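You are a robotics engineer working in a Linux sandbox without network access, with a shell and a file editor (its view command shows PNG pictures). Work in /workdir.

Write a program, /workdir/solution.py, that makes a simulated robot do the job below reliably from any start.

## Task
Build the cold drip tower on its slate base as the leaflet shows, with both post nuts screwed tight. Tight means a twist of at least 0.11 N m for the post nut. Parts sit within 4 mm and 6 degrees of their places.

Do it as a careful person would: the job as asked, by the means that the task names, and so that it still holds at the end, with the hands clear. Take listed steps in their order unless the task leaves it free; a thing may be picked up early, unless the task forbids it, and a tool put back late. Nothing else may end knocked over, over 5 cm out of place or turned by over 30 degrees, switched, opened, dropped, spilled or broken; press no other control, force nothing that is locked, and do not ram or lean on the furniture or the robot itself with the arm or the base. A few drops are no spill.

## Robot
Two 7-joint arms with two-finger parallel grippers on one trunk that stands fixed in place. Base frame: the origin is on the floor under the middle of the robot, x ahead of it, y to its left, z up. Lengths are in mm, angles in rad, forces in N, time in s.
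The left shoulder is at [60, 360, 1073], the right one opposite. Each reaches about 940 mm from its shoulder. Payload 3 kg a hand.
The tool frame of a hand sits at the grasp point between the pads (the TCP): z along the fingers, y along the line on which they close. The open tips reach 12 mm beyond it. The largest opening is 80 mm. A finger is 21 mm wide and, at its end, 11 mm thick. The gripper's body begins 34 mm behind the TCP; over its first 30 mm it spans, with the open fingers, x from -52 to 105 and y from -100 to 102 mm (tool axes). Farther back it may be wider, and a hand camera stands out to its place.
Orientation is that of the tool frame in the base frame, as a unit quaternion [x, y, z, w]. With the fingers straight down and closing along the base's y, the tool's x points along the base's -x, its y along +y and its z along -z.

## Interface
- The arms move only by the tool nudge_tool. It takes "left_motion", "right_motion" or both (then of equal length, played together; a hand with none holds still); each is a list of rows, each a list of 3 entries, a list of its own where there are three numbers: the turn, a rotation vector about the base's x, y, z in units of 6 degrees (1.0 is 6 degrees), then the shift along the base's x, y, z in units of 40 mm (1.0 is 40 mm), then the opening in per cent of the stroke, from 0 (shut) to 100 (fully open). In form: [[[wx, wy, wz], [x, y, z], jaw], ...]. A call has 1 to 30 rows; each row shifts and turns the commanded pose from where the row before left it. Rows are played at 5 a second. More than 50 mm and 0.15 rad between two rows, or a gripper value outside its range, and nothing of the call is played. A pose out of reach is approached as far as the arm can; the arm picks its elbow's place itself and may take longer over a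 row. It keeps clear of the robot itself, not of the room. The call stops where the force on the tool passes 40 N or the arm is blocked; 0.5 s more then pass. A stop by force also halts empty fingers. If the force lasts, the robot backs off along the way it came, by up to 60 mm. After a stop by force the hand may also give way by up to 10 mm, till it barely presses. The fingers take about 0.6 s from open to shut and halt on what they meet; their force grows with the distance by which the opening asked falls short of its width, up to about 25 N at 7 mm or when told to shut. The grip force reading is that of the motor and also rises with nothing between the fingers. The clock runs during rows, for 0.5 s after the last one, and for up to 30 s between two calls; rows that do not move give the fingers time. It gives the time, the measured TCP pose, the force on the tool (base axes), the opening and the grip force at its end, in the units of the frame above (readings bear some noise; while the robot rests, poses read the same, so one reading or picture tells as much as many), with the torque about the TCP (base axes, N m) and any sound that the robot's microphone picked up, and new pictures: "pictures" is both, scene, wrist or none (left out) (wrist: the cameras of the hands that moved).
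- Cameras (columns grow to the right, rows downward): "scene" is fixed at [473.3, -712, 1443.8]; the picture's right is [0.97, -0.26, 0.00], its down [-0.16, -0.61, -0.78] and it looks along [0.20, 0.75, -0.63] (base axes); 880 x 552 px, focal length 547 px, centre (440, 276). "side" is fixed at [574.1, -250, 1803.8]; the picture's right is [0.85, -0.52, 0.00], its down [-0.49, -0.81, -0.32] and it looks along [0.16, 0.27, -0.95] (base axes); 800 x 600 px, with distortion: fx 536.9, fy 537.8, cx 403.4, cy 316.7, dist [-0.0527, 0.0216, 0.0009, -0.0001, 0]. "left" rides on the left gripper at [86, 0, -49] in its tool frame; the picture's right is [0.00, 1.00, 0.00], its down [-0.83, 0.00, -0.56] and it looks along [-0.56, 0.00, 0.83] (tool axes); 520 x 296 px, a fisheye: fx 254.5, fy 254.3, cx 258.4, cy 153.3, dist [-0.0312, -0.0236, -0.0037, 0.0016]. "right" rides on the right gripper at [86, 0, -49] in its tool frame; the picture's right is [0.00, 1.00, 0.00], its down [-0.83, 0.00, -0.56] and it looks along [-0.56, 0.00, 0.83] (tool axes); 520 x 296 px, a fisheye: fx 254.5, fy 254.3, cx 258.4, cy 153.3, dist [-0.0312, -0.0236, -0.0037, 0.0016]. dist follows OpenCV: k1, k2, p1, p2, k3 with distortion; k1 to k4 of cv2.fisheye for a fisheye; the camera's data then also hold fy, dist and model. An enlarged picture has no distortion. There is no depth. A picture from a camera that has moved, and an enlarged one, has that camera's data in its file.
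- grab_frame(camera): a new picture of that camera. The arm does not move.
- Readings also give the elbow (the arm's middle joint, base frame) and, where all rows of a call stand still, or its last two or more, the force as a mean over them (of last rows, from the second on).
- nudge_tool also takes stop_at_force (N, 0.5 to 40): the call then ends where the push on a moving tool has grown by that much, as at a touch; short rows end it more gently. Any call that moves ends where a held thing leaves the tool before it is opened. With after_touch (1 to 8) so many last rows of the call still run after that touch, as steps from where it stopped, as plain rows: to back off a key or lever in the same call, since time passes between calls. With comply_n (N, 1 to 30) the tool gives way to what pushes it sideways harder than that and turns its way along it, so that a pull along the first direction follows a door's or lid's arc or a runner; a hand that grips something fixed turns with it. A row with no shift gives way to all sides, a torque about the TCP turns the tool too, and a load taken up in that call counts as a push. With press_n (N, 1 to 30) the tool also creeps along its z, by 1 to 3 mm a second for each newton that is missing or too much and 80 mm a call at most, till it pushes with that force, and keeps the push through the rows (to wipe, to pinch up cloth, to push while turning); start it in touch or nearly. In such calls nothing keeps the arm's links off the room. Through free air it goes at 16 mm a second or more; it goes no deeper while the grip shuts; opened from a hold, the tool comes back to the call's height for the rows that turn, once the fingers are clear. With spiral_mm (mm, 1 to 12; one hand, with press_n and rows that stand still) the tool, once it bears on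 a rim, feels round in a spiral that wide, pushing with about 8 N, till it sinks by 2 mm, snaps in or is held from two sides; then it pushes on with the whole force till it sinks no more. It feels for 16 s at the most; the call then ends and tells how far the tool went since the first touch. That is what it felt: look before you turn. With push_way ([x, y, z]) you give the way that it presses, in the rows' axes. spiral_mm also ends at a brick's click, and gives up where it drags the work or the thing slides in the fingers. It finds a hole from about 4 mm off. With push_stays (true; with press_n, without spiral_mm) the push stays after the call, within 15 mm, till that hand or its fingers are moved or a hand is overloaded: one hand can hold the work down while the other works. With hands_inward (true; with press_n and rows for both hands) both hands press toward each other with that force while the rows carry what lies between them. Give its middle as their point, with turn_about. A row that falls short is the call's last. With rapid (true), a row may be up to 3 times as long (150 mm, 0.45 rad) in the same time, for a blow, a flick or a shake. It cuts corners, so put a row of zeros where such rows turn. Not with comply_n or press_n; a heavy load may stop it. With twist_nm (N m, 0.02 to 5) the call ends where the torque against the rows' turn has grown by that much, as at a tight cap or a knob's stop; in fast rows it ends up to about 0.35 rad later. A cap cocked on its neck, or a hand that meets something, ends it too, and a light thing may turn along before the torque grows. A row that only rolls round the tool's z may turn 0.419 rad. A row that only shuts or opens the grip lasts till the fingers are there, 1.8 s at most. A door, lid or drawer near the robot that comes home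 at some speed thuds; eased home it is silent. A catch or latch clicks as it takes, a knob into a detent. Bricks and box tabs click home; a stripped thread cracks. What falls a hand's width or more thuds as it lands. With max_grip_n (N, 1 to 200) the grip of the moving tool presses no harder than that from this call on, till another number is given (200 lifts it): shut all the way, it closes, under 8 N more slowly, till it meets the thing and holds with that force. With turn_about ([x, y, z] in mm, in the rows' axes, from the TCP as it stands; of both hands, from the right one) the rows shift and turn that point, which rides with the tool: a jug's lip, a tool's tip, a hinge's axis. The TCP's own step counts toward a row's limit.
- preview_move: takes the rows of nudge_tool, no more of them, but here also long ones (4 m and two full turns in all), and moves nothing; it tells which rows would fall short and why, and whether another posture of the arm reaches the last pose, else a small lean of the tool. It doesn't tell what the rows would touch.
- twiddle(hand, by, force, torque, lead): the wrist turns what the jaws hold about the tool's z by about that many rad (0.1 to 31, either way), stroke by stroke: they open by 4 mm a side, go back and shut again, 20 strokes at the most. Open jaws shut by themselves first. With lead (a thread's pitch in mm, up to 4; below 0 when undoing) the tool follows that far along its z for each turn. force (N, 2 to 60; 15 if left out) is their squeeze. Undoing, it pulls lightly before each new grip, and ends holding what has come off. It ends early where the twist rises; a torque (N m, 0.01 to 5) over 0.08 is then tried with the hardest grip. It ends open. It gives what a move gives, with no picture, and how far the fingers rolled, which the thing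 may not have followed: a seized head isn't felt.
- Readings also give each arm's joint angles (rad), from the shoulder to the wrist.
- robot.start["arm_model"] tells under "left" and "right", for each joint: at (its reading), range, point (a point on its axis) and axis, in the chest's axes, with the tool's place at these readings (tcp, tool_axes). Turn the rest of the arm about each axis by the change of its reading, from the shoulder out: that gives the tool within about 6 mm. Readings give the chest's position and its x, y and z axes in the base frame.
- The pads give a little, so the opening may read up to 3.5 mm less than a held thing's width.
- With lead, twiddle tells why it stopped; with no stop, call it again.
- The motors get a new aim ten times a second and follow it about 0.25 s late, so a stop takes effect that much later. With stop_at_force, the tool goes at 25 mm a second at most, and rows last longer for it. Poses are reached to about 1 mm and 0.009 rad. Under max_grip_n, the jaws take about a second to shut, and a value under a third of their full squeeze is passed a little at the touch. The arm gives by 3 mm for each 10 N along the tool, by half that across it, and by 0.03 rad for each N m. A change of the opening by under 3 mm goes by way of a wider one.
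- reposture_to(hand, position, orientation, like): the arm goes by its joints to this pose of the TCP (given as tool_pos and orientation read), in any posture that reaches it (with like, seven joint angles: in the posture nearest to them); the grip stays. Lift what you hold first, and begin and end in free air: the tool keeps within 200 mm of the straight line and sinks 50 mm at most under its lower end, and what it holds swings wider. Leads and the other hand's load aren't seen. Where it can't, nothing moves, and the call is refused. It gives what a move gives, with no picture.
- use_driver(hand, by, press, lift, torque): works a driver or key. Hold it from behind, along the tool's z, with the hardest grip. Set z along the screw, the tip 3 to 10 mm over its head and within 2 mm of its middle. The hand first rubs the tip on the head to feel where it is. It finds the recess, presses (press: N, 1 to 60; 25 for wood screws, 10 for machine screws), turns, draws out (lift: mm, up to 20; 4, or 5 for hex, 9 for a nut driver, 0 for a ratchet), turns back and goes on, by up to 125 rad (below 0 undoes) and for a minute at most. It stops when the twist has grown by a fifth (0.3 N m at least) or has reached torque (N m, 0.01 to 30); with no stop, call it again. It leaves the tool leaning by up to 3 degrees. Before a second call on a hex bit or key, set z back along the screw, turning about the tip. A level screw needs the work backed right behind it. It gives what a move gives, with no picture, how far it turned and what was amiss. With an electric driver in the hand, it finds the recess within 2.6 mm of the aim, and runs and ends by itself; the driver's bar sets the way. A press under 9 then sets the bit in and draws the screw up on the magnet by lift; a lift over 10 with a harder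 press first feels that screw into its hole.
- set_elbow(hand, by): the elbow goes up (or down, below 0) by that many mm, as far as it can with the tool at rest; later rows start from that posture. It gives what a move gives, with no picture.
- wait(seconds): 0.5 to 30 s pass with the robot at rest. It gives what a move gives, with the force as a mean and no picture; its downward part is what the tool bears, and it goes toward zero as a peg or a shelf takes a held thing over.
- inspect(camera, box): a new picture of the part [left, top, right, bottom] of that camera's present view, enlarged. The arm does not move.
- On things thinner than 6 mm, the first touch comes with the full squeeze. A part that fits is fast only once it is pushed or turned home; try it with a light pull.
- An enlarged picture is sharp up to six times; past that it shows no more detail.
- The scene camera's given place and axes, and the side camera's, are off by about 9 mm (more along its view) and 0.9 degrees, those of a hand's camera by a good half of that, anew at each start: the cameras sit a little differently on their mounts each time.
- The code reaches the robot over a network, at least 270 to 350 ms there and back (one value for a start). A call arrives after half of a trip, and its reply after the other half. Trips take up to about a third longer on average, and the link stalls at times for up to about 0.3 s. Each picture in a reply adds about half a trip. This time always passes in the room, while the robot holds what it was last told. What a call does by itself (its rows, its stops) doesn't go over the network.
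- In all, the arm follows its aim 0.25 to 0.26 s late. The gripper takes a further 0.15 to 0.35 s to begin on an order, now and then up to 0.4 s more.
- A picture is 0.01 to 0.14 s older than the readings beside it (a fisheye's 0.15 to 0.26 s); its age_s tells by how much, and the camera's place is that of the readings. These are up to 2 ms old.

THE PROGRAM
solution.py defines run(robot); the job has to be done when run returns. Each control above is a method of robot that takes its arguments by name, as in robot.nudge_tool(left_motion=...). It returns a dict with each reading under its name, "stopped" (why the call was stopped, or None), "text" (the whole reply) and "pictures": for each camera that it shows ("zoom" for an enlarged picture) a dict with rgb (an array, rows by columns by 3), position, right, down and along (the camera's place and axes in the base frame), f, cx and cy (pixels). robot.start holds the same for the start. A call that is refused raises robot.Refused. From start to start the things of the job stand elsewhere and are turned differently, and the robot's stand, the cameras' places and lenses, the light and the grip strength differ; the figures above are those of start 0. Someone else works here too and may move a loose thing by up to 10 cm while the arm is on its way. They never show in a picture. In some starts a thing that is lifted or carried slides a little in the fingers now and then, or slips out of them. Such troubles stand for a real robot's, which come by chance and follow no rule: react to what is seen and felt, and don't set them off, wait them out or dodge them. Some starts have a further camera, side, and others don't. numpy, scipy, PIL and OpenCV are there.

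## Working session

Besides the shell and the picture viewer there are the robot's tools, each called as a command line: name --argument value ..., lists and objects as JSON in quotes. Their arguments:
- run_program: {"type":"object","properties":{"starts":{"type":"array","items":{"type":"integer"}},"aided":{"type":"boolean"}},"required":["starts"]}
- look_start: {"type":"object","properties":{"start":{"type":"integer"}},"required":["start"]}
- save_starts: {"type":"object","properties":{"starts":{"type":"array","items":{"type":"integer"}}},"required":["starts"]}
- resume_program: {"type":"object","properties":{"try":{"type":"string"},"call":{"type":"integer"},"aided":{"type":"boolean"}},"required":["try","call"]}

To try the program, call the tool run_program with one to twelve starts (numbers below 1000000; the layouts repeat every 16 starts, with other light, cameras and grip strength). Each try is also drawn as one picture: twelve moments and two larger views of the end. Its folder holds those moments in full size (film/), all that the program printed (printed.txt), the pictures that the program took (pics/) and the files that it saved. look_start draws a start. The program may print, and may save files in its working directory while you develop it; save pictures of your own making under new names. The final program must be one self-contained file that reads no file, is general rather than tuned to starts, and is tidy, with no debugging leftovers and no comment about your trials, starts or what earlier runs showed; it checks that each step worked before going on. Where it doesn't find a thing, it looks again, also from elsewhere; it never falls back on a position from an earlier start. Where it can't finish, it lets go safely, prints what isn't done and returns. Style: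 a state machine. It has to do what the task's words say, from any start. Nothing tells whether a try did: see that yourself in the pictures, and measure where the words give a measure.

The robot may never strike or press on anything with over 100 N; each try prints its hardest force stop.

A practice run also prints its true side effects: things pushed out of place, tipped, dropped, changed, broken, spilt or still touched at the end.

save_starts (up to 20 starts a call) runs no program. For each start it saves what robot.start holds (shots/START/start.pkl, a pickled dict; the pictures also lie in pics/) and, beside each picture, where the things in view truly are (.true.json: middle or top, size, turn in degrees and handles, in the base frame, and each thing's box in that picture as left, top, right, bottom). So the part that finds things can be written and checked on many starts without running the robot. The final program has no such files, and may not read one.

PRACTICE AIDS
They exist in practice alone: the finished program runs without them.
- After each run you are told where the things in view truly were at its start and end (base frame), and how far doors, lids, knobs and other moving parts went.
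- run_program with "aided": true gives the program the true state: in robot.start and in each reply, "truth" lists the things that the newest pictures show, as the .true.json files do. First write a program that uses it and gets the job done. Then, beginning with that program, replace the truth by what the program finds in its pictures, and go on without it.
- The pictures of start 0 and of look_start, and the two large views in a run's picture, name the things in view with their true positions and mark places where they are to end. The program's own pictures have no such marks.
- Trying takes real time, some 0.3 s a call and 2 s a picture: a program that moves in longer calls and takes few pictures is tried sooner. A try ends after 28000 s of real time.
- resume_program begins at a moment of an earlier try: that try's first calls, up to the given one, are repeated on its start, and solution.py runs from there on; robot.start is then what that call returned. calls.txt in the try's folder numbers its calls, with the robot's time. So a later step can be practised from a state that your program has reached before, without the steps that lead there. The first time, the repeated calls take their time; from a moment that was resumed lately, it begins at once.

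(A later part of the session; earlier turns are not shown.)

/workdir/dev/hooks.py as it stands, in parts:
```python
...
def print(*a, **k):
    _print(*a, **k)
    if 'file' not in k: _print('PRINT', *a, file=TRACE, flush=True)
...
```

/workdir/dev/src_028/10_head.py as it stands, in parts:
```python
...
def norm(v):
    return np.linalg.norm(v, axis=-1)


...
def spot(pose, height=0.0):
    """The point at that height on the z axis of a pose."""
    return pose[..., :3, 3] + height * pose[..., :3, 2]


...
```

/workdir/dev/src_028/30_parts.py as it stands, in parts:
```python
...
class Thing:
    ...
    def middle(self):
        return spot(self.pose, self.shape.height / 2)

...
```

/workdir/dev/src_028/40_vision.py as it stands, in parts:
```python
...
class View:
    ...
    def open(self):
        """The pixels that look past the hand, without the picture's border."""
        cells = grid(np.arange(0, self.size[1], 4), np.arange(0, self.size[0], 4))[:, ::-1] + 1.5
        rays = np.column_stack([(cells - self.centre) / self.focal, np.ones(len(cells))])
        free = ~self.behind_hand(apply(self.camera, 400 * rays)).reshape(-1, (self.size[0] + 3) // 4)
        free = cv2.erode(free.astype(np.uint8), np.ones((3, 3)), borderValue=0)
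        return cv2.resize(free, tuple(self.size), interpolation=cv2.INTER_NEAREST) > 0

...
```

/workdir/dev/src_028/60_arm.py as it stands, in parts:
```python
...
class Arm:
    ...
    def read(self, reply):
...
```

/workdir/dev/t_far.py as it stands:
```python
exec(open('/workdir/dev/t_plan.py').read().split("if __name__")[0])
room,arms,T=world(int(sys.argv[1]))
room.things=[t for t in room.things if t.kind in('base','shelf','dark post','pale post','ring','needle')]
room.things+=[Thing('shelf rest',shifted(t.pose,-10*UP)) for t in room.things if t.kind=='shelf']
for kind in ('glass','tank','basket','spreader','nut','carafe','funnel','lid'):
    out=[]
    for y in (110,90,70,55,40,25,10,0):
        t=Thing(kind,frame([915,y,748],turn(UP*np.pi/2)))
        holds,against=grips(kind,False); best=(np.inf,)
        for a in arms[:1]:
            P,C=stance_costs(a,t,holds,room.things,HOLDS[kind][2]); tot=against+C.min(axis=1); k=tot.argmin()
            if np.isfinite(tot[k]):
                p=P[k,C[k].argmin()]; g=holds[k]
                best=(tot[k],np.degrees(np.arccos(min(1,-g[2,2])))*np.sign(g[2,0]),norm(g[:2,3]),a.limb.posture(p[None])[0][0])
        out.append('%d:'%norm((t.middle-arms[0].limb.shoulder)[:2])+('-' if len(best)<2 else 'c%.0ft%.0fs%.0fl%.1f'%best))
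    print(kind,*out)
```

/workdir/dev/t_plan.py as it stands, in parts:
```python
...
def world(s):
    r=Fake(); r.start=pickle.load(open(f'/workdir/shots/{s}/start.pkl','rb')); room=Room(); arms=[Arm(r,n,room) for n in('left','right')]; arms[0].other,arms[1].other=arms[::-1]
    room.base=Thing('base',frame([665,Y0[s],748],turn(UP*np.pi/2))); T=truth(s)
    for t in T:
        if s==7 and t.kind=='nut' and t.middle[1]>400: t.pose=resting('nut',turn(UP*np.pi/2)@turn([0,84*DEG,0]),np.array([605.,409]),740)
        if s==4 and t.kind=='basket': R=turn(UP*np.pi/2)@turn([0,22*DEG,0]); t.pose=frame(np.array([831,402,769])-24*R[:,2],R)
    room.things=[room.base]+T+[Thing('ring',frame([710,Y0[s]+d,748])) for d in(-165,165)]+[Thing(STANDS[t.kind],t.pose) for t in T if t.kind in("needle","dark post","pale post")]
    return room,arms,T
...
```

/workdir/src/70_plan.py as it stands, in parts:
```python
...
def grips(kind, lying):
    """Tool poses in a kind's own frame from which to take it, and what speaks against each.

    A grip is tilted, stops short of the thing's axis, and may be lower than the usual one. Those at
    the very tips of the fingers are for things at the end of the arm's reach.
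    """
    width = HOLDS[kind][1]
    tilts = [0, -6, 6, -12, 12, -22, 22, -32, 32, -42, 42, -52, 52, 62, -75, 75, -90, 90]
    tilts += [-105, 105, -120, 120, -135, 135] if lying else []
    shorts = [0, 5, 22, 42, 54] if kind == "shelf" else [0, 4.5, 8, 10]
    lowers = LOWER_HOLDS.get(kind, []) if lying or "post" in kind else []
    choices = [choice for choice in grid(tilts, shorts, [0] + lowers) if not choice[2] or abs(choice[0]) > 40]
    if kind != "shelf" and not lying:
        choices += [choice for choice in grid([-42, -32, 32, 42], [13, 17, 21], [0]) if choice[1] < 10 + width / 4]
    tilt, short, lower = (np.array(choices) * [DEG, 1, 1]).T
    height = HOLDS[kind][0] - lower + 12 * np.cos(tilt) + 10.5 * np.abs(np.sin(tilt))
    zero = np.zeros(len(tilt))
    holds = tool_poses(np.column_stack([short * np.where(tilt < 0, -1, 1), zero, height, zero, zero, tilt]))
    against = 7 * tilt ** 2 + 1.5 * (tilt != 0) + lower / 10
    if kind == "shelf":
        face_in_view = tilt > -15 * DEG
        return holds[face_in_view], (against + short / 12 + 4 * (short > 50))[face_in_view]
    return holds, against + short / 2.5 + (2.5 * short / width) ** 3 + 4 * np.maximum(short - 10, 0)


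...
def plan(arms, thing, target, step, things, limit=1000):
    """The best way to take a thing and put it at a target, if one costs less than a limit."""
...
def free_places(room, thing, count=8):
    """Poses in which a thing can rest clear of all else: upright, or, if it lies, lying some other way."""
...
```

```bash
cd /workdir && sed -i 's|if choice\[1\] < 10 + width / 4\]|if choice[1] < 11 + width / 4]|' src/70_plan.py && cat > dev/x_far.py <<'E'
CAP=800
_grips=grips
FORCE={}
def grips(kind, lying):
    h,a=_grips(kind,lying)
    if FORCE.get('s') and not lying:
        m=(np.abs(norm(h[:,:2,3])-FORCE['s'])<0.1)&(h[:,2,2]>-0.8)
        return h[m], a[m]*0
    return h,a
TODO=[]
_choose=Builder.choose
def choose(self):
    if self.surveys<1:
        y=round(self.room.middle[1]/10)
        TODO[:]=[('glass',21),('tank',21),('basket',17),('nut',17),('basket',21)] if y%2 else [('glass',17),('tank',17),('basket',21),('nut',17),('spreader',13)]
        return _choose(self)
    while TODO:
        kind,s=TODO.pop(0); FORCE['s']=s
        for thing in sorted([t for t in self.room.things if t.kind==kind],key=lambda t:-t.middle[0]):
            for pose in free_places(self.room,thing):
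                job=plan(self.arms,thing,pose,None,self.room.things)
                if job:
                    tr('FORCED',kind,s,'to',spot(pose)); self.job=job; return self.approach
        tr('NOPLAN',kind,s)
    return self.finish
Builder.choose=choose
E
python3 dev/t_far.py 0 | grep nut; python3 dev/build.py dev/hooks.py dev/x_far.py; cat > /tmp/tx.py <<'E'
exec(open('/workdir/dev/t_plan.py').read().split("if __name__")[0])
tr=print
class Builder:
    def choose(s): pass
exec(open('/workdir/dev/x_far.py').read())
for s in (14,2,11,7,13,8):
    room,arms,T=world(s); b=Builder(); b.room=room; b.arms=arms; b.surveys=0; b.approach='a'; b.finish=None
    for a in arms: a.aim=a.tool=a.rest
    b.choose(); b.surveys=1; print('--',s)
    while b.choose(): b.job.thing.pose=b.job.target
E
python3 /tmp/tx.py
```

```text
nut 890:c20t32s10l0.9 896:c53t32s17l2.1 902:- 907:- 912:- 918:- 923:- 927:-
2161 lines
-- 14
FORCED glass 21 to [ 710. -155.  748.]
FORCED tank 21 to [710. 175. 748.]
FORCED basket 17 to [636. 310. 748.]
NOPLAN nut 17
FORCED basket 21 to [636. 310. 748.]
-- 2
FORCED glass 17 to [ 710. -205.  748.]
FORCED tank 17 to [710. 125. 748.]
NOPLAN basket 21
FORCED nut 17 to [656. 300. 748.]
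FORCED spreader 13 to [ 616. -380.  748.]
-- 11
FORCED glass 21 to [ 710. -255.  748.]
FORCED tank 21 to [710.  75. 748.]
FORCED basket 17 to [ 636. -430.  748.]
FORCED nut 17 to [676. 250. 748.]
FORCED basket 21 to [ 636. -430.  748.]
-- 7
FORCED glass 21 to [ 710. -155.  748.]
FORCED tank 21 to [710. 175. 748.]
FORCED basket 17 to [596. 190. 748.]
FORCED nut 17 to [ 616. -150.  748.]
FORCED basket 21 to [596. 190. 748.]
-- 13
FORCED glass 17 to [ 710. -205.  748.]
FORCED tank 17 to [710. 125. 748.]
FORCED basket 21 to [596. 200. 748.]
NOPLAN nut 17
NOPLAN spreader 13
-- 8
FORCED glass 17 to [ 710. -305.  748.]
FORCED tank 17 to [710.  25. 748.]
FORCED basket 21 to [636. 200. 748.]
FORCED nut 17 to [ 596. -480.  748.]
NOPLAN spreader 13
```

run_program --starts '[14,2,11,7,13,8]' --aided true

```text
start 14: the program ran to its end; ended at 652 s after 253 calls; force stops 0; side effects: none; picture: runs/029_start14/film.png
truly, at the start (base frame, mm): dark post middle [825.0, 335.0, 831.0], turned -90.0 degrees; pale post middle [745.0, 335.0, 819.0], turned -90.0 degrees; tower shelf middle [825.0, 135.0, 763.0], turned -90.0 degrees; dark post middle [825.0, -315.0, 831.0], turned -90.0 degrees; pale post middle [745.0, -315.0, 819.0], turned -90.0 degrees; tower shelf middle [825.0, -115.0, 763.0], turned -90.0 degrees; amber carafe middle [590.0, 173.0, 787.0], turned 90.0 degrees; carafe funnel middle [544.0, 56.0, 756.0], turned 147.0 degrees; brew glass middle [914.0, 63.0, 783.0], turned -114.0 degrees; coffee basket middle [667.0, 198.0, 772.0], turned -161.0 degrees; copper spreader middle [908.0, -248.0, 759.0], turned 68.0 degrees; blue water tank middle [599.0, -155.0, 793.0], turned -94.0 degrees; tank lid middle [566.0, -291.0, 757.0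], turned 114.0 degrees; drip needle middle [605.0, -231.0, 799.0], turned -90.0 degrees; post nut middle [893.0, 309.0, 758.0], turned 170.0 degrees; post nut middle [764.0, -173.0, 758.0], turned -81.0 degrees
truly, at the end (base frame, mm): dark post middle [825.0, 335.0, 831.0], turned -89.0 degrees; pale post middle [745.0, 335.0, 819.0], turned -90.0 degrees; tower shelf middle [825.0, 135.0, 763.0], turned -90.0 degrees; dark post middle [825.0, -315.0, 831.0], turned -90.0 degrees; pale post middle [745.0, -315.0, 819.0], turned -90.0 degrees; tower shelf middle [825.0, -115.0, 763.0], turned -90.0 degrees; amber carafe middle [590.0, 173.0, 787.0], turned 90.0 degrees; carafe funnel middle [544.0, 56.0, 756.0], turned 147.0 degrees; brew glass middle [709.0, -156.0, 783.0], turned 142.0 degrees; coffee basket middle [650.0, 228.0, 772.0], turned -97.0 degrees; copper spreader middle [908.0, -248.0, 759.0], turned 68.0 degrees; blue water tank middle [598.0, -154.0, 793.0], turned -97.0 degrees; tank lid middle [566.0, -291.0, 757.0], turned 114.0 degrees; drip needle middle [605.0, -231.0, 799.0], turned -90.0 degrees; post nut middle [972.0, 365.0, 750.0], turned -10.0 degrees; post nut middle [764.0, -173.0, 758.0], turned -81.0 degrees
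enter: the tank does not enter its seat
carry: the right arm finds no clear way
enter: the tank does not enter its seat
grasp: the fingers closed to 0.1 mm on the basket
carry: the left hand has lost what it held
grasp: the fingers closed to 0.0 mm on the basket
not done: carafe, dark post, dark post, funnel, shelf, glass, pale post, pale post, basket, spreader, shelf, nut, nut, tank, lid, needle

start 2: the program ran to its end; ended at 493 s after 164 calls; force stops 0; side effects: none; picture: runs/029_start2/film.png
truly, at the start (base frame, mm): dark post middle [825.0, 285.0, 831.0], turned -90.0 degrees; pale post middle [745.0, 285.0, 819.0], turned -90.0 degrees; tower shelf middle [825.0, 85.0, 763.0], turned -90.0 degrees; dark post middle [825.0, -365.0, 831.0], turned -90.0 degrees; pale post middle [745.0, -365.0, 819.0], turned -90.0 degrees; tower shelf middle [825.0, -165.0, 763.0], turned -90.0 degrees; amber carafe middle [611.0, 124.0, 787.0], turned 102.0 degrees; carafe funnel middle [561.0, 269.0, 756.0], turned -58.0 degrees; brew glass middle [910.0, -87.0, 783.0], turned 87.0 degrees; coffee basket middle [720.0, 198.0, 772.0], turned -178.0 degrees; copper spreader middle [606.0, -366.0, 759.0], turned -92.0 degrees; blue water tank middle [554.0, -124.0, 793.0], turned -173.0 degrees; tank lid middle [701.0, -292.0, 757.0], turned 158.0 degrees; drip needle middle [605.0, -281.0, 799.0], turned -90.0 degrees; post nut middle [653.0, 336.0, 758.0], turned 50.0 degrees; post nut middle [534.0, -222.0, 758.0], turned 146.0 degrees
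truly, at the end (base frame, mm): dark post middle [825.0, 285.0, 831.0], turned -90.0 degrees; pale post middle [745.0, 285.0, 819.0], turned -90.0 degrees; tower shelf middle [825.0, 85.0, 763.0], turned -90.0 degrees; dark post middle [825.0, -365.0, 831.0], turned -90.0 degrees; pale post middle [745.0, -365.0, 819.0], turned -90.0 degrees; tower shelf middle [825.0, -165.0, 763.0], turned -90.0 degrees; amber carafe middle [611.0, 124.0, 787.0], turned 102.0 degrees; carafe funnel middle [561.0, 269.0, 756.0], turned -58.0 degrees; brew glass middle [710.0, 126.0, 783.0], turned -161.0 degrees; coffee basket middle [720.0, 198.0, 772.0], turned -178.0 degrees; copper spreader middle [606.0, -342.0, 759.0], turned -99.0 degrees; blue water tank middle [710.0, -205.0, 793.0], turned -160.0 degrees; tank lid middle [701.0, -292.0, 757.0], turned 158.0 degrees; drip needle middle [605.0, -281.0, 799.0], turned -90.0 degrees; post nut middle [654.0, 253.0, 761.0], turned -7.0 degrees; post nut middle [534.0, -222.0, 758.0], turned 146.0 degrees
grasp: the fingers closed to 0.0 mm on the nut
grasp: the fingers closed to 0.1 mm on the spreader
not done: carafe, dark post, dark post, funnel, shelf, glass, pale post, pale post, basket, spreader, shelf, nut, nut, tank, lid, needle

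start 11: the program ran to its end; ended at 570 s after 204 calls; force stops 0; side effects: none; picture: runs/029_start11/film.png
truly, at the start (base frame, mm): dark post middle [825.0, 235.0, 831.0], turned -90.0 degrees; pale post middle [745.0, 235.0, 819.0], turned -90.0 degrees; tower shelf middle [825.0, 35.0, 763.0], turned -90.0 degrees; dark post middle [825.0, -415.0, 831.0], turned -90.0 degrees; pale post middle [745.0, -415.0, 819.0], turned -90.0 degrees; tower shelf middle [825.0, -215.0, 763.0], turned -90.0 degrees; amber carafe middle [605.0, 65.0, 787.0], turned -90.0 degrees; carafe funnel middle [611.0, 180.0, 756.0], turned 180.0 degrees; brew glass middle [914.0, 109.0, 783.0], turned 39.0 degrees; coffee basket middle [539.0, 138.0, 772.0], turned 173.0 degrees; copper spreader middle [556.0, -38.0, 759.0], turned -65.0 degrees; blue water tank middle [632.0, -463.0, 793.0], turned -61.0 degrees; tank lid middle [541.0, -311.0, 757.0], turned 25.0 degrees; drip needle middle [605.0, -331.0, 799.0], turned -90.0 degrees; post nut middle [849.0, 305.0, 750.0], turned -126.0 degrees; post nut middle [548.0, -141.0, 758.0], turned 162.0 degrees
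truly, at the end (base frame, mm): dark post middle [825.0, 235.0, 831.0], turned -90.0 degrees; pale post middle [745.0, 235.0, 819.0], turned -90.0 degrees; tower shelf middle [825.0, 35.0, 763.0], turned -90.0 degrees; dark post middle [825.0, -415.0, 831.0], turned -90.0 degrees; pale post middle [745.0, -415.0, 819.0], turned -90.0 degrees; tower shelf middle [825.0, -215.0, 763.0], turned -90.0 degrees; amber carafe middle [605.0, 65.0, 787.0], turned -90.0 degrees; carafe funnel middle [611.0, 180.0, 756.0], turned 180.0 degrees; brew glass middle [710.0, -255.0, 783.0], turned -57.0 degrees; coffee basket middle [587.0, 121.0, 772.0], turned -73.0 degrees; copper spreader middle [556.0, -38.0, 759.0], turned -65.0 degrees; blue water tank middle [709.0, 75.0, 793.0], turned -23.0 degrees; tank lid middle [541.0, -311.0, 757.0], turned 25.0 degrees; drip needle middle [605.0, -331.0, 799.0], turned -90.0 degrees; post nut middle [675.0, 251.0, 758.0], turned -150.0 degrees; post nut middle [548.0, -141.0, 758.0], turned 162.0 degrees
grasp: the fingers closed to 0.1 mm on the basket
grasp: the fingers closed to 0.0 mm on the basket
not done: carafe, dark post, dark post, funnel, shelf, glass, pale post, pale post, basket, spreader, shelf, nut, nut, tank, lid, needle

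start 7: the program ran to its end; ended at 671 s after 206 calls; force stops 0; side effects: none; picture: runs/029_start7/film.png
truly, at the start (base frame, mm): dark post middle [825.0, 335.0, 831.0], turned -90.0 degrees; pale post middle [745.0, 335.0, 819.0], turned -90.0 degrees; tower shelf middle [825.0, 135.0, 763.0], turned -90.0 degrees; dark post middle [825.0, -315.0, 831.0], turned -90.0 degrees; pale post middle [745.0, -315.0, 819.0], turned -90.0 degrees; tower shelf middle [825.0, -115.0, 763.0], turned -90.0 degrees; amber carafe middle [726.0, 261.0, 787.0], turned -41.0 degrees; carafe funnel middle [588.0, 306.0, 756.0], turned 140.0 degrees; brew glass middle [710.0, 175.0, 783.0], turned -90.0 degrees; coffee basket middle [903.0, 116.0, 772.0], turned 77.0 degrees; copper spreader middle [912.0, -285.0, 759.0], turned 34.0 degrees; blue water tank middle [563.0, -88.0, 793.0], turned -170.0 degrees; tank lid middle [570.0, -293.0, 757.0], turned 11.0 degrees; drip needle middle [605.0, -231.0, 799.0], turned -90.0 degrees; post nut middle [605.0, 409.0, 753.0], turned -156.0 degrees; post nut middle [632.0, -147.0, 758.0], turned -14.0 degrees
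truly, at the end (base frame, mm): dark post middle [825.0, 335.0, 831.0], turned -90.0 degrees; pale post middle [745.0, 335.0, 819.0], turned -90.0 degrees; tower shelf middle [825.0, 135.0, 763.0], turned -90.0 degrees; dark post middle [825.0, -315.0, 831.0], turned -90.0 degrees; pale post middle [745.0, -315.0, 819.0], turned -90.0 degrees; tower shelf middle [825.0, -115.0, 763.0], turned -90.0 degrees; amber carafe middle [726.0, 261.0, 787.0], turned -41.0 degrees; carafe funnel middle [588.0, 306.0, 756.0], turned 140.0 degrees; brew glass middle [710.0, -155.0, 783.0], turned 116.0 degrees; coffee basket middle [990.0, 52.0, 764.0], turned -173.0 degrees; copper spreader middle [912.0, -285.0, 759.0], turned 34.0 degrees; blue water tank middle [711.0, 174.0, 793.0], turned -136.0 degrees; tank lid middle [570.0, -293.0, 757.0], turned 11.0 degrees; drip needle middle [605.0, -231.0, 799.0], turned -90.0 degrees; post nut middle [605.0, 409.0, 753.0], turned -156.0 degrees; post nut middle [653.0, -159.0, 758.0], turned 76.0 degrees
grasp: the fingers closed to 0.2 mm on the basket
grasp: the fingers closed to 0.2 mm on the nut
not done: carafe, dark post, dark post, funnel, shelf, glass, pale post, pale post, basket, spreader, shelf, nut, nut, tank, lid, needle

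start 13: the program ran to its end; ended at 470 s after 159 calls; force stops 0; side effects: none; picture: runs/029_start13/film.png
truly, at the start (base frame, mm): dark post middle [825.0, 285.0, 831.0], turned -90.0 degrees; pale post middle [745.0, 285.0, 819.0], turned -90.0 degrees; tower shelf middle [825.0, 85.0, 763.0], turned -90.0 degrees; dark post middle [825.0, -365.0, 831.0], turned -90.0 degrees; pale post middle [745.0, -365.0, 819.0], turned -90.0 degrees; tower shelf middle [825.0, -165.0, 763.0], turned -90.0 degrees; amber carafe middle [552.0, 77.0, 787.0], turned -23.0 degrees; carafe funnel middle [648.0, 328.0, 756.0], turned 51.0 degrees; brew glass middle [912.0, 329.0, 783.0], turned 73.0 degrees; coffee basket middle [546.0, 204.0, 772.0], turned 149.0 degrees; copper spreader middle [683.0, -298.0, 759.0], turned -176.0 degrees; blue water tank middle [564.0, -390.0, 793.0], turned 45.0 degrees; tank lid middle [598.0, -219.0, 757.0], turned -92.0 degrees; drip needle middle [605.0, -281.0, 799.0], turned -90.0 degrees; post nut middle [885.0, 125.0, 758.0], turned -16.0 degrees; post nut middle [759.0, -63.0, 758.0], turned 56.0 degrees
truly, at the end (base frame, mm): dark post middle [825.0, 285.0, 831.0], turned -90.0 degrees; pale post middle [745.0, 285.0, 819.0], turned -90.0 degrees; tower shelf middle [825.0, 85.0, 763.0], turned -90.0 degrees; dark post middle [825.0, -365.0, 831.0], turned -90.0 degrees; pale post middle [745.0, -365.0, 819.0], turned -90.0 degrees; tower shelf middle [825.0, -165.0, 763.0], turned -90.0 degrees; amber carafe middle [552.0, 77.0, 787.0], turned -23.0 degrees; carafe funnel middle [648.0, 328.0, 756.0], turned 51.0 degrees; brew glass middle [710.0, 125.0, 783.0], turned -150.0 degrees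; coffee basket middle [530.0, 188.0, 772.0], turned 128.0 degrees; copper spreader middle [681.0, -307.0, 759.0], turned -179.0 degrees; blue water tank middle [595.0, -328.0, 793.0], turned 45.0 degrees; tank lid middle [598.0, -219.0, 757.0], turned -92.0 degrees; drip needle middle [605.0, -281.0, 799.0], turned -90.0 degrees; post nut middle [885.0, 125.0, 758.0], turned -16.0 degrees; post nut middle [759.0, -63.0, 758.0], turned 56.0 degrees
approach: the tank is not where it was
grasp: the fingers closed to 0.0 mm on the basket
grasp: the fingers closed to 0.0 mm on the spreader
not done: carafe, dark post, dark post, funnel, shelf, glass, pale post, pale post, basket, spreader, shelf, nut, nut, tank, lid, needle

start 8: the program ran to its end; ended at 444 s after 169 calls; force stops 0; side effects: none; picture: runs/029_start8/film.png
truly, at the start (base frame, mm): dark post middle [825.0, 185.0, 831.0], turned -90.0 degrees; pale post middle [745.0, 185.0, 819.0], turned -90.0 degrees; tower shelf middle [825.0, -15.0, 763.0], turned -90.0 degrees; dark post middle [825.0, -465.0, 831.0], turned -90.0 degrees; pale post middle [745.0, -465.0, 819.0], turned -90.0 degrees; tower shelf middle [825.0, -265.0, 763.0], turned -90.0 degrees; amber carafe middle [564.0, -168.0, 787.0], turned 10.0 degrees; carafe funnel middle [731.0, 105.0, 756.0], turned -111.0 degrees; brew glass middle [710.0, 25.0, 783.0], turned -90.0 degrees; coffee basket middle [669.0, 189.0, 772.0], turned 111.0 degrees; copper spreader middle [809.0, -408.0, 759.0], turned -106.0 degrees; blue water tank middle [912.0, -411.0, 793.0], turned 68.0 degrees; tank lid middle [673.0, -390.0, 757.0], turned -112.0 degrees; drip needle middle [605.0, -381.0, 799.0], turned -90.0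 degrees; post nut middle [878.0, 132.0, 758.0], turned 85.0 degrees; post nut middle [561.0, -428.0, 758.0], turned -51.0 degrees
truly, at the end (base frame, mm): dark post middle [825.0, 185.0, 831.0], turned -90.0 degrees; pale post middle [745.0, 185.0, 819.0], turned -90.0 degrees; tower shelf middle [825.0, -15.0, 763.0], turned -90.0 degrees; dark post middle [825.0, -465.0, 831.0], turned -90.0 degrees; pale post middle [745.0, -465.0, 819.0], turned -90.0 degrees; tower shelf middle [825.0, -265.0, 763.0], turned -90.0 degrees; amber carafe middle [564.0, -168.0, 787.0], turned 10.0 degrees; carafe funnel middle [731.0, 105.0, 756.0], turned -111.0 degrees; brew glass middle [709.0, -305.0, 783.0], turned -138.0 degrees; coffee basket middle [667.0, 183.0, 772.0], turned 114.0 degrees; copper spreader middle [809.0, -408.0, 759.0], turned -106.0 degrees; blue water tank middle [710.0, 26.0, 793.0], turned 98.0 degrees; tank lid middle [673.0, -390.0, 757.0], turned -112.0 degrees; drip needle middle [605.0, -381.0, 799.0], turned -90.0 degrees; post nut middle [878.0, 132.0, 758.0], turned 85.0 degrees; post nut middle [555.0, -407.0, 758.0], turned -7.0 degrees
grasp: the fingers closed to 0.0 mm on the basket
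grasp: the fingers closed to 0.1 mm on the nut
not done: carafe, dark post, dark post, funnel, shelf, glass, pale post, pale post, basket, spreader, shelf, nut, nut, tank, lid, needle
```

```bash
cd /workdir; awk '/FORCED tank/,/FORCED basket/' runs/029_start14/trace.txt | cut -c1-230 | head -70; grep -A22 'FORCED glass' runs/029_start11/trace.txt | cut -c1-200
```

```text
FORCED tank 21 to [709.4 175.2 748.7]
approach tank #96 t=311.9 cpu=89 right cost=5 step=None from=[ 598.4 -155.1  793.7] tilt=-42
    v37 tank share=0.88 credit=0.81 d=[-0.3 -0.  -0.2] at=[ 598.2 -155.1  748.5] lean=[-0. -0.]
    #103 nudge_tool {'stop_at_force': 6} p=[589.6, -132.4, 833.3] F=[-0.2, -0.3, -0.2] M=[0.0, -0.01, -0.01] gap=80.1 
grasp tank #103 t=335.7 cpu=90
    v38 tank share=0.88 credit=0.77 d=[ 0.1  0.3 -0.1] at=[ 598.3 -154.8  748.4] lean=[-0. -0.]
    #105 nudge_tool {'stop_at_force': 6} p=[593.0, -134.4, 830.0] F=[-0.1, 0.5, -0.1] M=[0.02, -0.03, 0.0] gap=80.1 
lift tank #106 t=340.1 cpu=90
    #107 nudge_tool {'stop_at_force': 15} p=[592.8, -134.6, 874.6] F=[0.0, 0.4, -1.1] M=[0.04, -0.03, -0.02] gap=54.3 
    v39 tank share=0.86 credit=0.75 d=[0.1 0.1 0.4] at=[ 597.7 -155.3  792.8] lean=[ 0.4 -0.1]
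draw_in tank #108 t=342.8 cpu=90
carry tank #108 t=342.8 cpu=90
align tank #110 t=355.3 cpu=90
    v40 tank share=0.91 credit=0.73 d=[ 0.  -0.1 -0.4] at=[708.3 173.9 792.4] lean=[-0.  2.]
    #112 nudge_tool {'stop_at_force': 5} p=[707.8, 151.7, 861.8] F=[-0.6, -0.6, -1.1] M=[-0.01, 0.01, 0.0] gap=52.5 
    v41 tank share=0.91 credit=0.75 d=[-0.  -0.1 -0. ] at=[708.9 175.3 780.4] lean=[0.3 0. ]
    #114 nudge_tool {'stop_at_force': 5} p=[708.7, 152.0, 857.5] F=[0.0, 0.1, -0.2] M=[0.05, 0.02, 0.02] gap=52.5 stopped in row 5 (right hand): FORCE
enter tank #114 t=361.0 cpu=91 short=27.58 tool=[-94.1  -0.8  44.1]
    #115 nudge_tool {'stop_at_force': 3.5} p=[707.6, 151.7, 857.6] F=[0.3, -0.4, 0.8] M=[0.03, 0.05, 0.0] gap=52.5 stopped in row 3 (right hand): FORCE
    v42 tank share=0.91 credit=0.74 d=[0.  0.1 0. ] at=[709.1 175.8 776.3] lean=[-0.1 -0.3]
    #117 nudge_tool {'stop_at_force': 10} p=[707.4, 151.7, 860.9] F=[-0.2, 0.7, -1.6] M=[-0.02, 0.03, 0.0] gap=52.5 
    #118 nudge_tool {'stop_at_force': 5} p=[708.1, 150.6, 857.3] F=[0.3, 0.5, 0.4] M=[0.06, 0.03, 0.01] gap=52.5 stopped in row 4 (right hand): FORCE
    #119 nudge_tool {'stop_at_force': 3.5} p=[708.5, 151.0, 857.5] F=[0.1, 0.3, 0.7] M=[0.02, 0.05, 0.01] gap=52.5 stopped in row 3 (right hand): FORCE
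    v43 tank share=0.92 credit=0.75 d=[0.  0.7 0.1] at=[709.5 175.5 776. ] lean=[ 0.2 -0.4]
    #121 nudge_tool {'stop_at_force': 10} p=[708.1, 150.7, 859.7] F=[-0.1, 0.3, -0.9] M=[-0.03, 0.0, 0.03] gap=52.5 
    #122 nudge_tool {'stop_at_force': 5} p=[708.3, 152.5, 857.6] F=[0.2, -0.2, -0.1] M=[0.04, 0.04, 0.01] gap=52.5 stopped in row 5 (right hand): FORCE
    #123 nudge_tool {'stop_at_force': 3.5} p=[707.6, 151.6, 857.2] F=[0.3, -0.6, 0.6] M=[0.01, 0.02, -0.01] gap=52.5 stopped in row 3 (right hand): FORCE
    v44 tank share=0.90 credit=0.74 d=[0.  0.5 0.1] at=[708.9 176.7 776.2] lean=[ 0.3 -0.9]
    #125 nudge_tool {'stop_at_force': 10} p=[708.2, 151.8, 861.1] F=[0.1, 0.1, -1.1] M=[-0.02, -0.01, 0.0] gap=52.5 
    #126 nudge_tool {'stop_at_force': 5} p=[709.4, 151.2, 857.6] F=[0.7, -0.1, -0.2] M=[0.01, 0.06, -0.01] gap=52.5 stopped in row 5 (right hand): FORCE
    #127 nudge_tool {'stop_at_force': 3.5} p=[708.5, 150.5, 857.5] F=[0.5, -0.4, 1.0] M=[0.06, 0.04, -0.02] gap=52.5 stopped in row 3 (right hand): FORCE
    v45 tank share=0.92 credit=0.75 d=[0.1 1.2 0.1] at=[710.  176.  776.1] lean=[ 0.1 -1. ]
    #129 nudge_tool {'stop_at_force': 10} p=[708.1, 151.6, 859.3] F=[-0.4, 0.4, -1.1] M=[-0.02, 0.03, -0.01] gap=52.5 
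    #130 nudge_tool {'stop_at_force': 5} p=[707.4, 151.2, 857.9] F=[0.8, 0.1, -0.3] M=[-0.01, 0.05, -0.01] gap=52.5 stopped in row 4 (right hand): FORCE
    #131 nudge_tool {'stop_at_force': 3.5} p=[707.9, 151.1, 858.1] F=[-0.5, -0.7, 0.5] M=[0.01, 0.02, -0.01] gap=52.5 stopped in row 3 (right hand): FORCE
    v46 tank share=0.91 credit=0.74 d=[0.  0.3 0. ] at=[709.2 175.1 776.3] lean=[ 0.1 -0.3]
    #133 nudge_tool {'stop_at_force': 10} p=[706.5, 152.3, 860.1] F=[0.4, 0.1, -0.9] M=[-0.01, -0.04, 0.0] gap=52.5 
    #134 nudge_tool {'stop_at_force': 5} p=[707.6, 149.3, 857.6] F=[0.7, -0.3, 1.0] M=[0.03, 0.03, 0.0] gap=52.5 stopped in row 4 (right hand): FORCE
    #135 nudge_tool {'stop_at_force': 3.5} p=[707.8, 149.1, 857.6] F=[0.2, -1.0, -0.3] M=[0.02, 0.06, -0.02] gap=52.5 stopped in row 4 (right hand): FORCE
    v47 tank share=0.91 credit=0.74 d=[0.  0.5 0.1] at=[709.  174.2 776.4] lean=[ 0.1 -0.8]
    #137 nudge_tool {'stop_at_force': 10} p=[707.1, 150.2, 860.6] F=[0.4, 0.2, -1.1] M=[-0.06, -0.02, 0.0] gap=52.5 
    #138 nudge_tool {'stop_at_force': 5} p=[709.2, 152.1, 858.1] F=[0.6, 0.2, 0.0] M=[0.02, 0.02, -0.05] gap=52.5 stopped in row 5 (right hand): FORCE
    #139 nudge_tool {'stop_at_force': 3.5} p=[709.0, 152.3, 858.0] F=[0.8, -0.8, 0.7] M=[0.01, 0.04, 0.0] gap=52.5 stopped in row 3 (right hand): FORCE
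    v48 tank share=0.91 credit=0.75 d=[-0.   0.2  0. ] at=[710.1 177.1 776.3] lean=[ 0.1 -0.6]
    #141 nudge_tool {'stop_at_force': 10} p=[708.3, 152.7, 860.9] F=[0.0, -0.7, -1.0] M=[-0.04, -0.03, 0.0] gap=52.5 
    #142 nudge_tool {'stop_at_force': 5} p=[709.3, 151.1, 858.3] F=[0.7, 0.2, 0.5] M=[-0.01, 0.06, 0.0] gap=52.5 stopped in row 4 (right hand): FORCE
PRINT enter: the tank does not enter its seat
recover tank #142 t=397.7 cpu=93
    TRUTH [('er tank', [711, 176, 821], 72, 0)]
    #144 nudge_tool {'stop_at_force': 15} p=[707.8, 152.7, 875.7] F=[-0.9, -0.1, -2.1] M=[-0.01, -0.01, -0.01] gap=52.5 
carry tank #144 t=400.1 cpu=93
PRINT carry: the right arm finds no clear way
recover tank #144 t=400.1 cpu=121
    TRUTH [('er tank', [710, 177, 838], 72, 0)]
    #146 nudge_tool {'stop_at_force': 15} p=[708.2, 153.0, 876.4] F=[0.5, 0.1, -1.3] M=[-0.01, 0.0, 0.03] gap=52.5 
carry tank #146 t=428.9 cpu=121
align tank #147 t=432.2 cpu=121
    v49 tank share=0.91 credit=0.74 d=[ 0.1 -0.4 -0.1] at=[706.2 176.  791.7] lean=[0.1 0. ]
    #149 nudge_tool {'stop_at_force': 5} p=[714.3, 151.9, 861.4] F=[-0.4, -1.0, -1.0] M=[-0.07, -0.01, 0.02] gap=52.5 
    v50 tank share=0.89 credit=0.74 d=[ 0.  -0.1 -0. ] at=[708.8 175.4 779.7] lean=[0.  0.1]
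    #151 nudge_tool {'stop_at_force': 5} p=[715.2, 150.9, 857.6] F=[-0.4, -0.2, 0.0] M=[-0.02, 0.03, -0.01] gap=52.5 stopped in row 4 (right hand): FORCE
enter tank #151 t=437.7 cpu=122 short=27.18 tool=[-77.9  -0.7  42.2]
    #152 nudge_tool {'stop_at_force': 3.5} p=[715.7, 151.0, 857.7] F=[-0.1, -0.5, 0.7] M=[-0.01, 0.03, -0.01] gap=52.5 stopped in row 3 (right hand): FORCE
    v51 tank share=0.90 credit=0.74 d=[-0.3  1.3  0.2] at=[710.2 175.8 776.1] lean=[ 0.3 -0.9]
    #154 nudge_tool {'stop_at_force': 10} p=[715.1, 151.9, 860.9] F=[-0.4, 0.1, -0.7] M=[-0.07, 0.02, 0.0] gap=52.5 
    #155 nudge_tool {'stop_at_force': 5} p=[715.0, 150.7, 857.7] F=[0.5, -0.5, -0.4] M=[-0.01, 0.01, -0.01] gap=52.5 stopped in row 4 (right hand): FORCE
    #156 nudge_tool {'stop_at_force': 3.5} p=[715.2, 150.8, 857.9] F=[0.1, -0.3, 0.1] M=[0.06, 0.06, 0.01] gap=52.5 stopped in row 3 (right hand): FORCE
    v52 tank share=0.91 credit=0.75 d=[-0.3  1.5  0.2] at=[709.5 176.2 775.9] lean=[ 0.4 -1.2]
    #158 nudge_tool {'stop_at_force': 10} p=[714.2, 150.5, 860.7] F=[-0.1, 0.2, -2.1] M=[0.0, 0.01, -0.03] gap=52.5 
    #159 nudge_tool {'stop_at_force': 5} p=[714.5, 152.0, 858.1] F=[0.6, -0.6, 0.7] M=[0.0, 0.04, -0.01] gap=52.5 stopped in row 4 (right hand): FORCE
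FORCED glass 21 to [ 709.7 -255.6  747.9]
approach glass #80 t=255.8 cpu=81 left cost=13 step=None from=[914.  108.3 782.9] tilt=-42
    v35 glass share=0.81 credit=0.78 d=[0.3 0.6 0.4] at=[914.3 108.8 748.2] lean=[0.1 0.2]
    #84 nudge_tool {'stop_at_force': 6} p=[891.1, 104.6, 816.1] F=[-0.8, -0.2, -1.0] M=[0.03, -0.05, 0.0] gap=69.8 
grasp glass #84 t=265.8 cpu=82
    v36 glass share=0.86 credit=0.83 d=[ 0.  -0.2  0. ] at=[914.3 108.7 748.2] lean=[0.1 0.3]
    #86 nudge_tool {'stop_at_force': 6} p=[894.2, 104.3, 810.2] F=[0.1, 0.1, -0.3] M=[-0.01, -0.01, -0.01] gap=69.8 
lift glass #87 t=270.3 cpu=82
    #88 nudge_tool {'stop_at_force': 15} p=[895.1, 104.2, 854.7] F=[0.4, 0.1, -1.2] M=[-0.03, 0.04, 0.03] gap=48.0 
    v37 glass share=0.83 credit=0.81 d=[-0.2  0.3  0. ] at=[915.1 108.3 792.7] lean=[0.2 0.5]
draw_in glass #89 t=272.9 cpu=83
carry glass #90 t=275.7 cpu=83
align glass #93 t=291.5 cpu=83
    v38 glass share=0.89 credit=0.86 d=[-0.   0.3 -0.2] at=[ 709.5 -254.9  793.9] lean=[-0.1 -0.1]
    #95 nudge_tool {'stop_at_force': 5} p=[707.0, -235.1, 841.1] F=[0.1, 1.1, -0.6] M=[0.04, -0.01, 0.0] gap=48.0 
    v39 glass share=0.88 credit=0.85 d=[-0.  0. -0.] at=[ 709.8 -256.1  779.3] lean=[ 0.4 -0. ]
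    #97 nudge_tool {'stop_at_force': 5} p=[706.2, -234.8, 832.3] F=[0.0, -0.4, -2.0] M=[0.01, -0.01, 0.01] gap=48.0 
enter glass #97 t=297.6 cpu=84 short=22.39 tool=[98.3 -0.6 42. ]
    #98 nudge_tool {'stop_at_force': 3.5} p=[706.3, -234.5, 820.3] F=[0.5, -1.5, -1.7] M=[0.03, 0.01, 0.0] gap=48.0 
insert glass #98 t=299.8 cpu=84 short=10.55 tool=[98.2 -0.7 42.4]
    #99 nudge_tool {'stop_at_force': 3.5} p=[707.0, -234.6, 810.4] F=[0.1, 0.1, -0.3] M=[0.03, 0.04, 0.03] gap=48.0 stopped in row 10 (left hand): FORCE
release glass #99 t=302.7 cpu=84 short=0.62 tool=[98.1 -0.6 42.4]
verify glass #101 t=306.6 cpu=84
```

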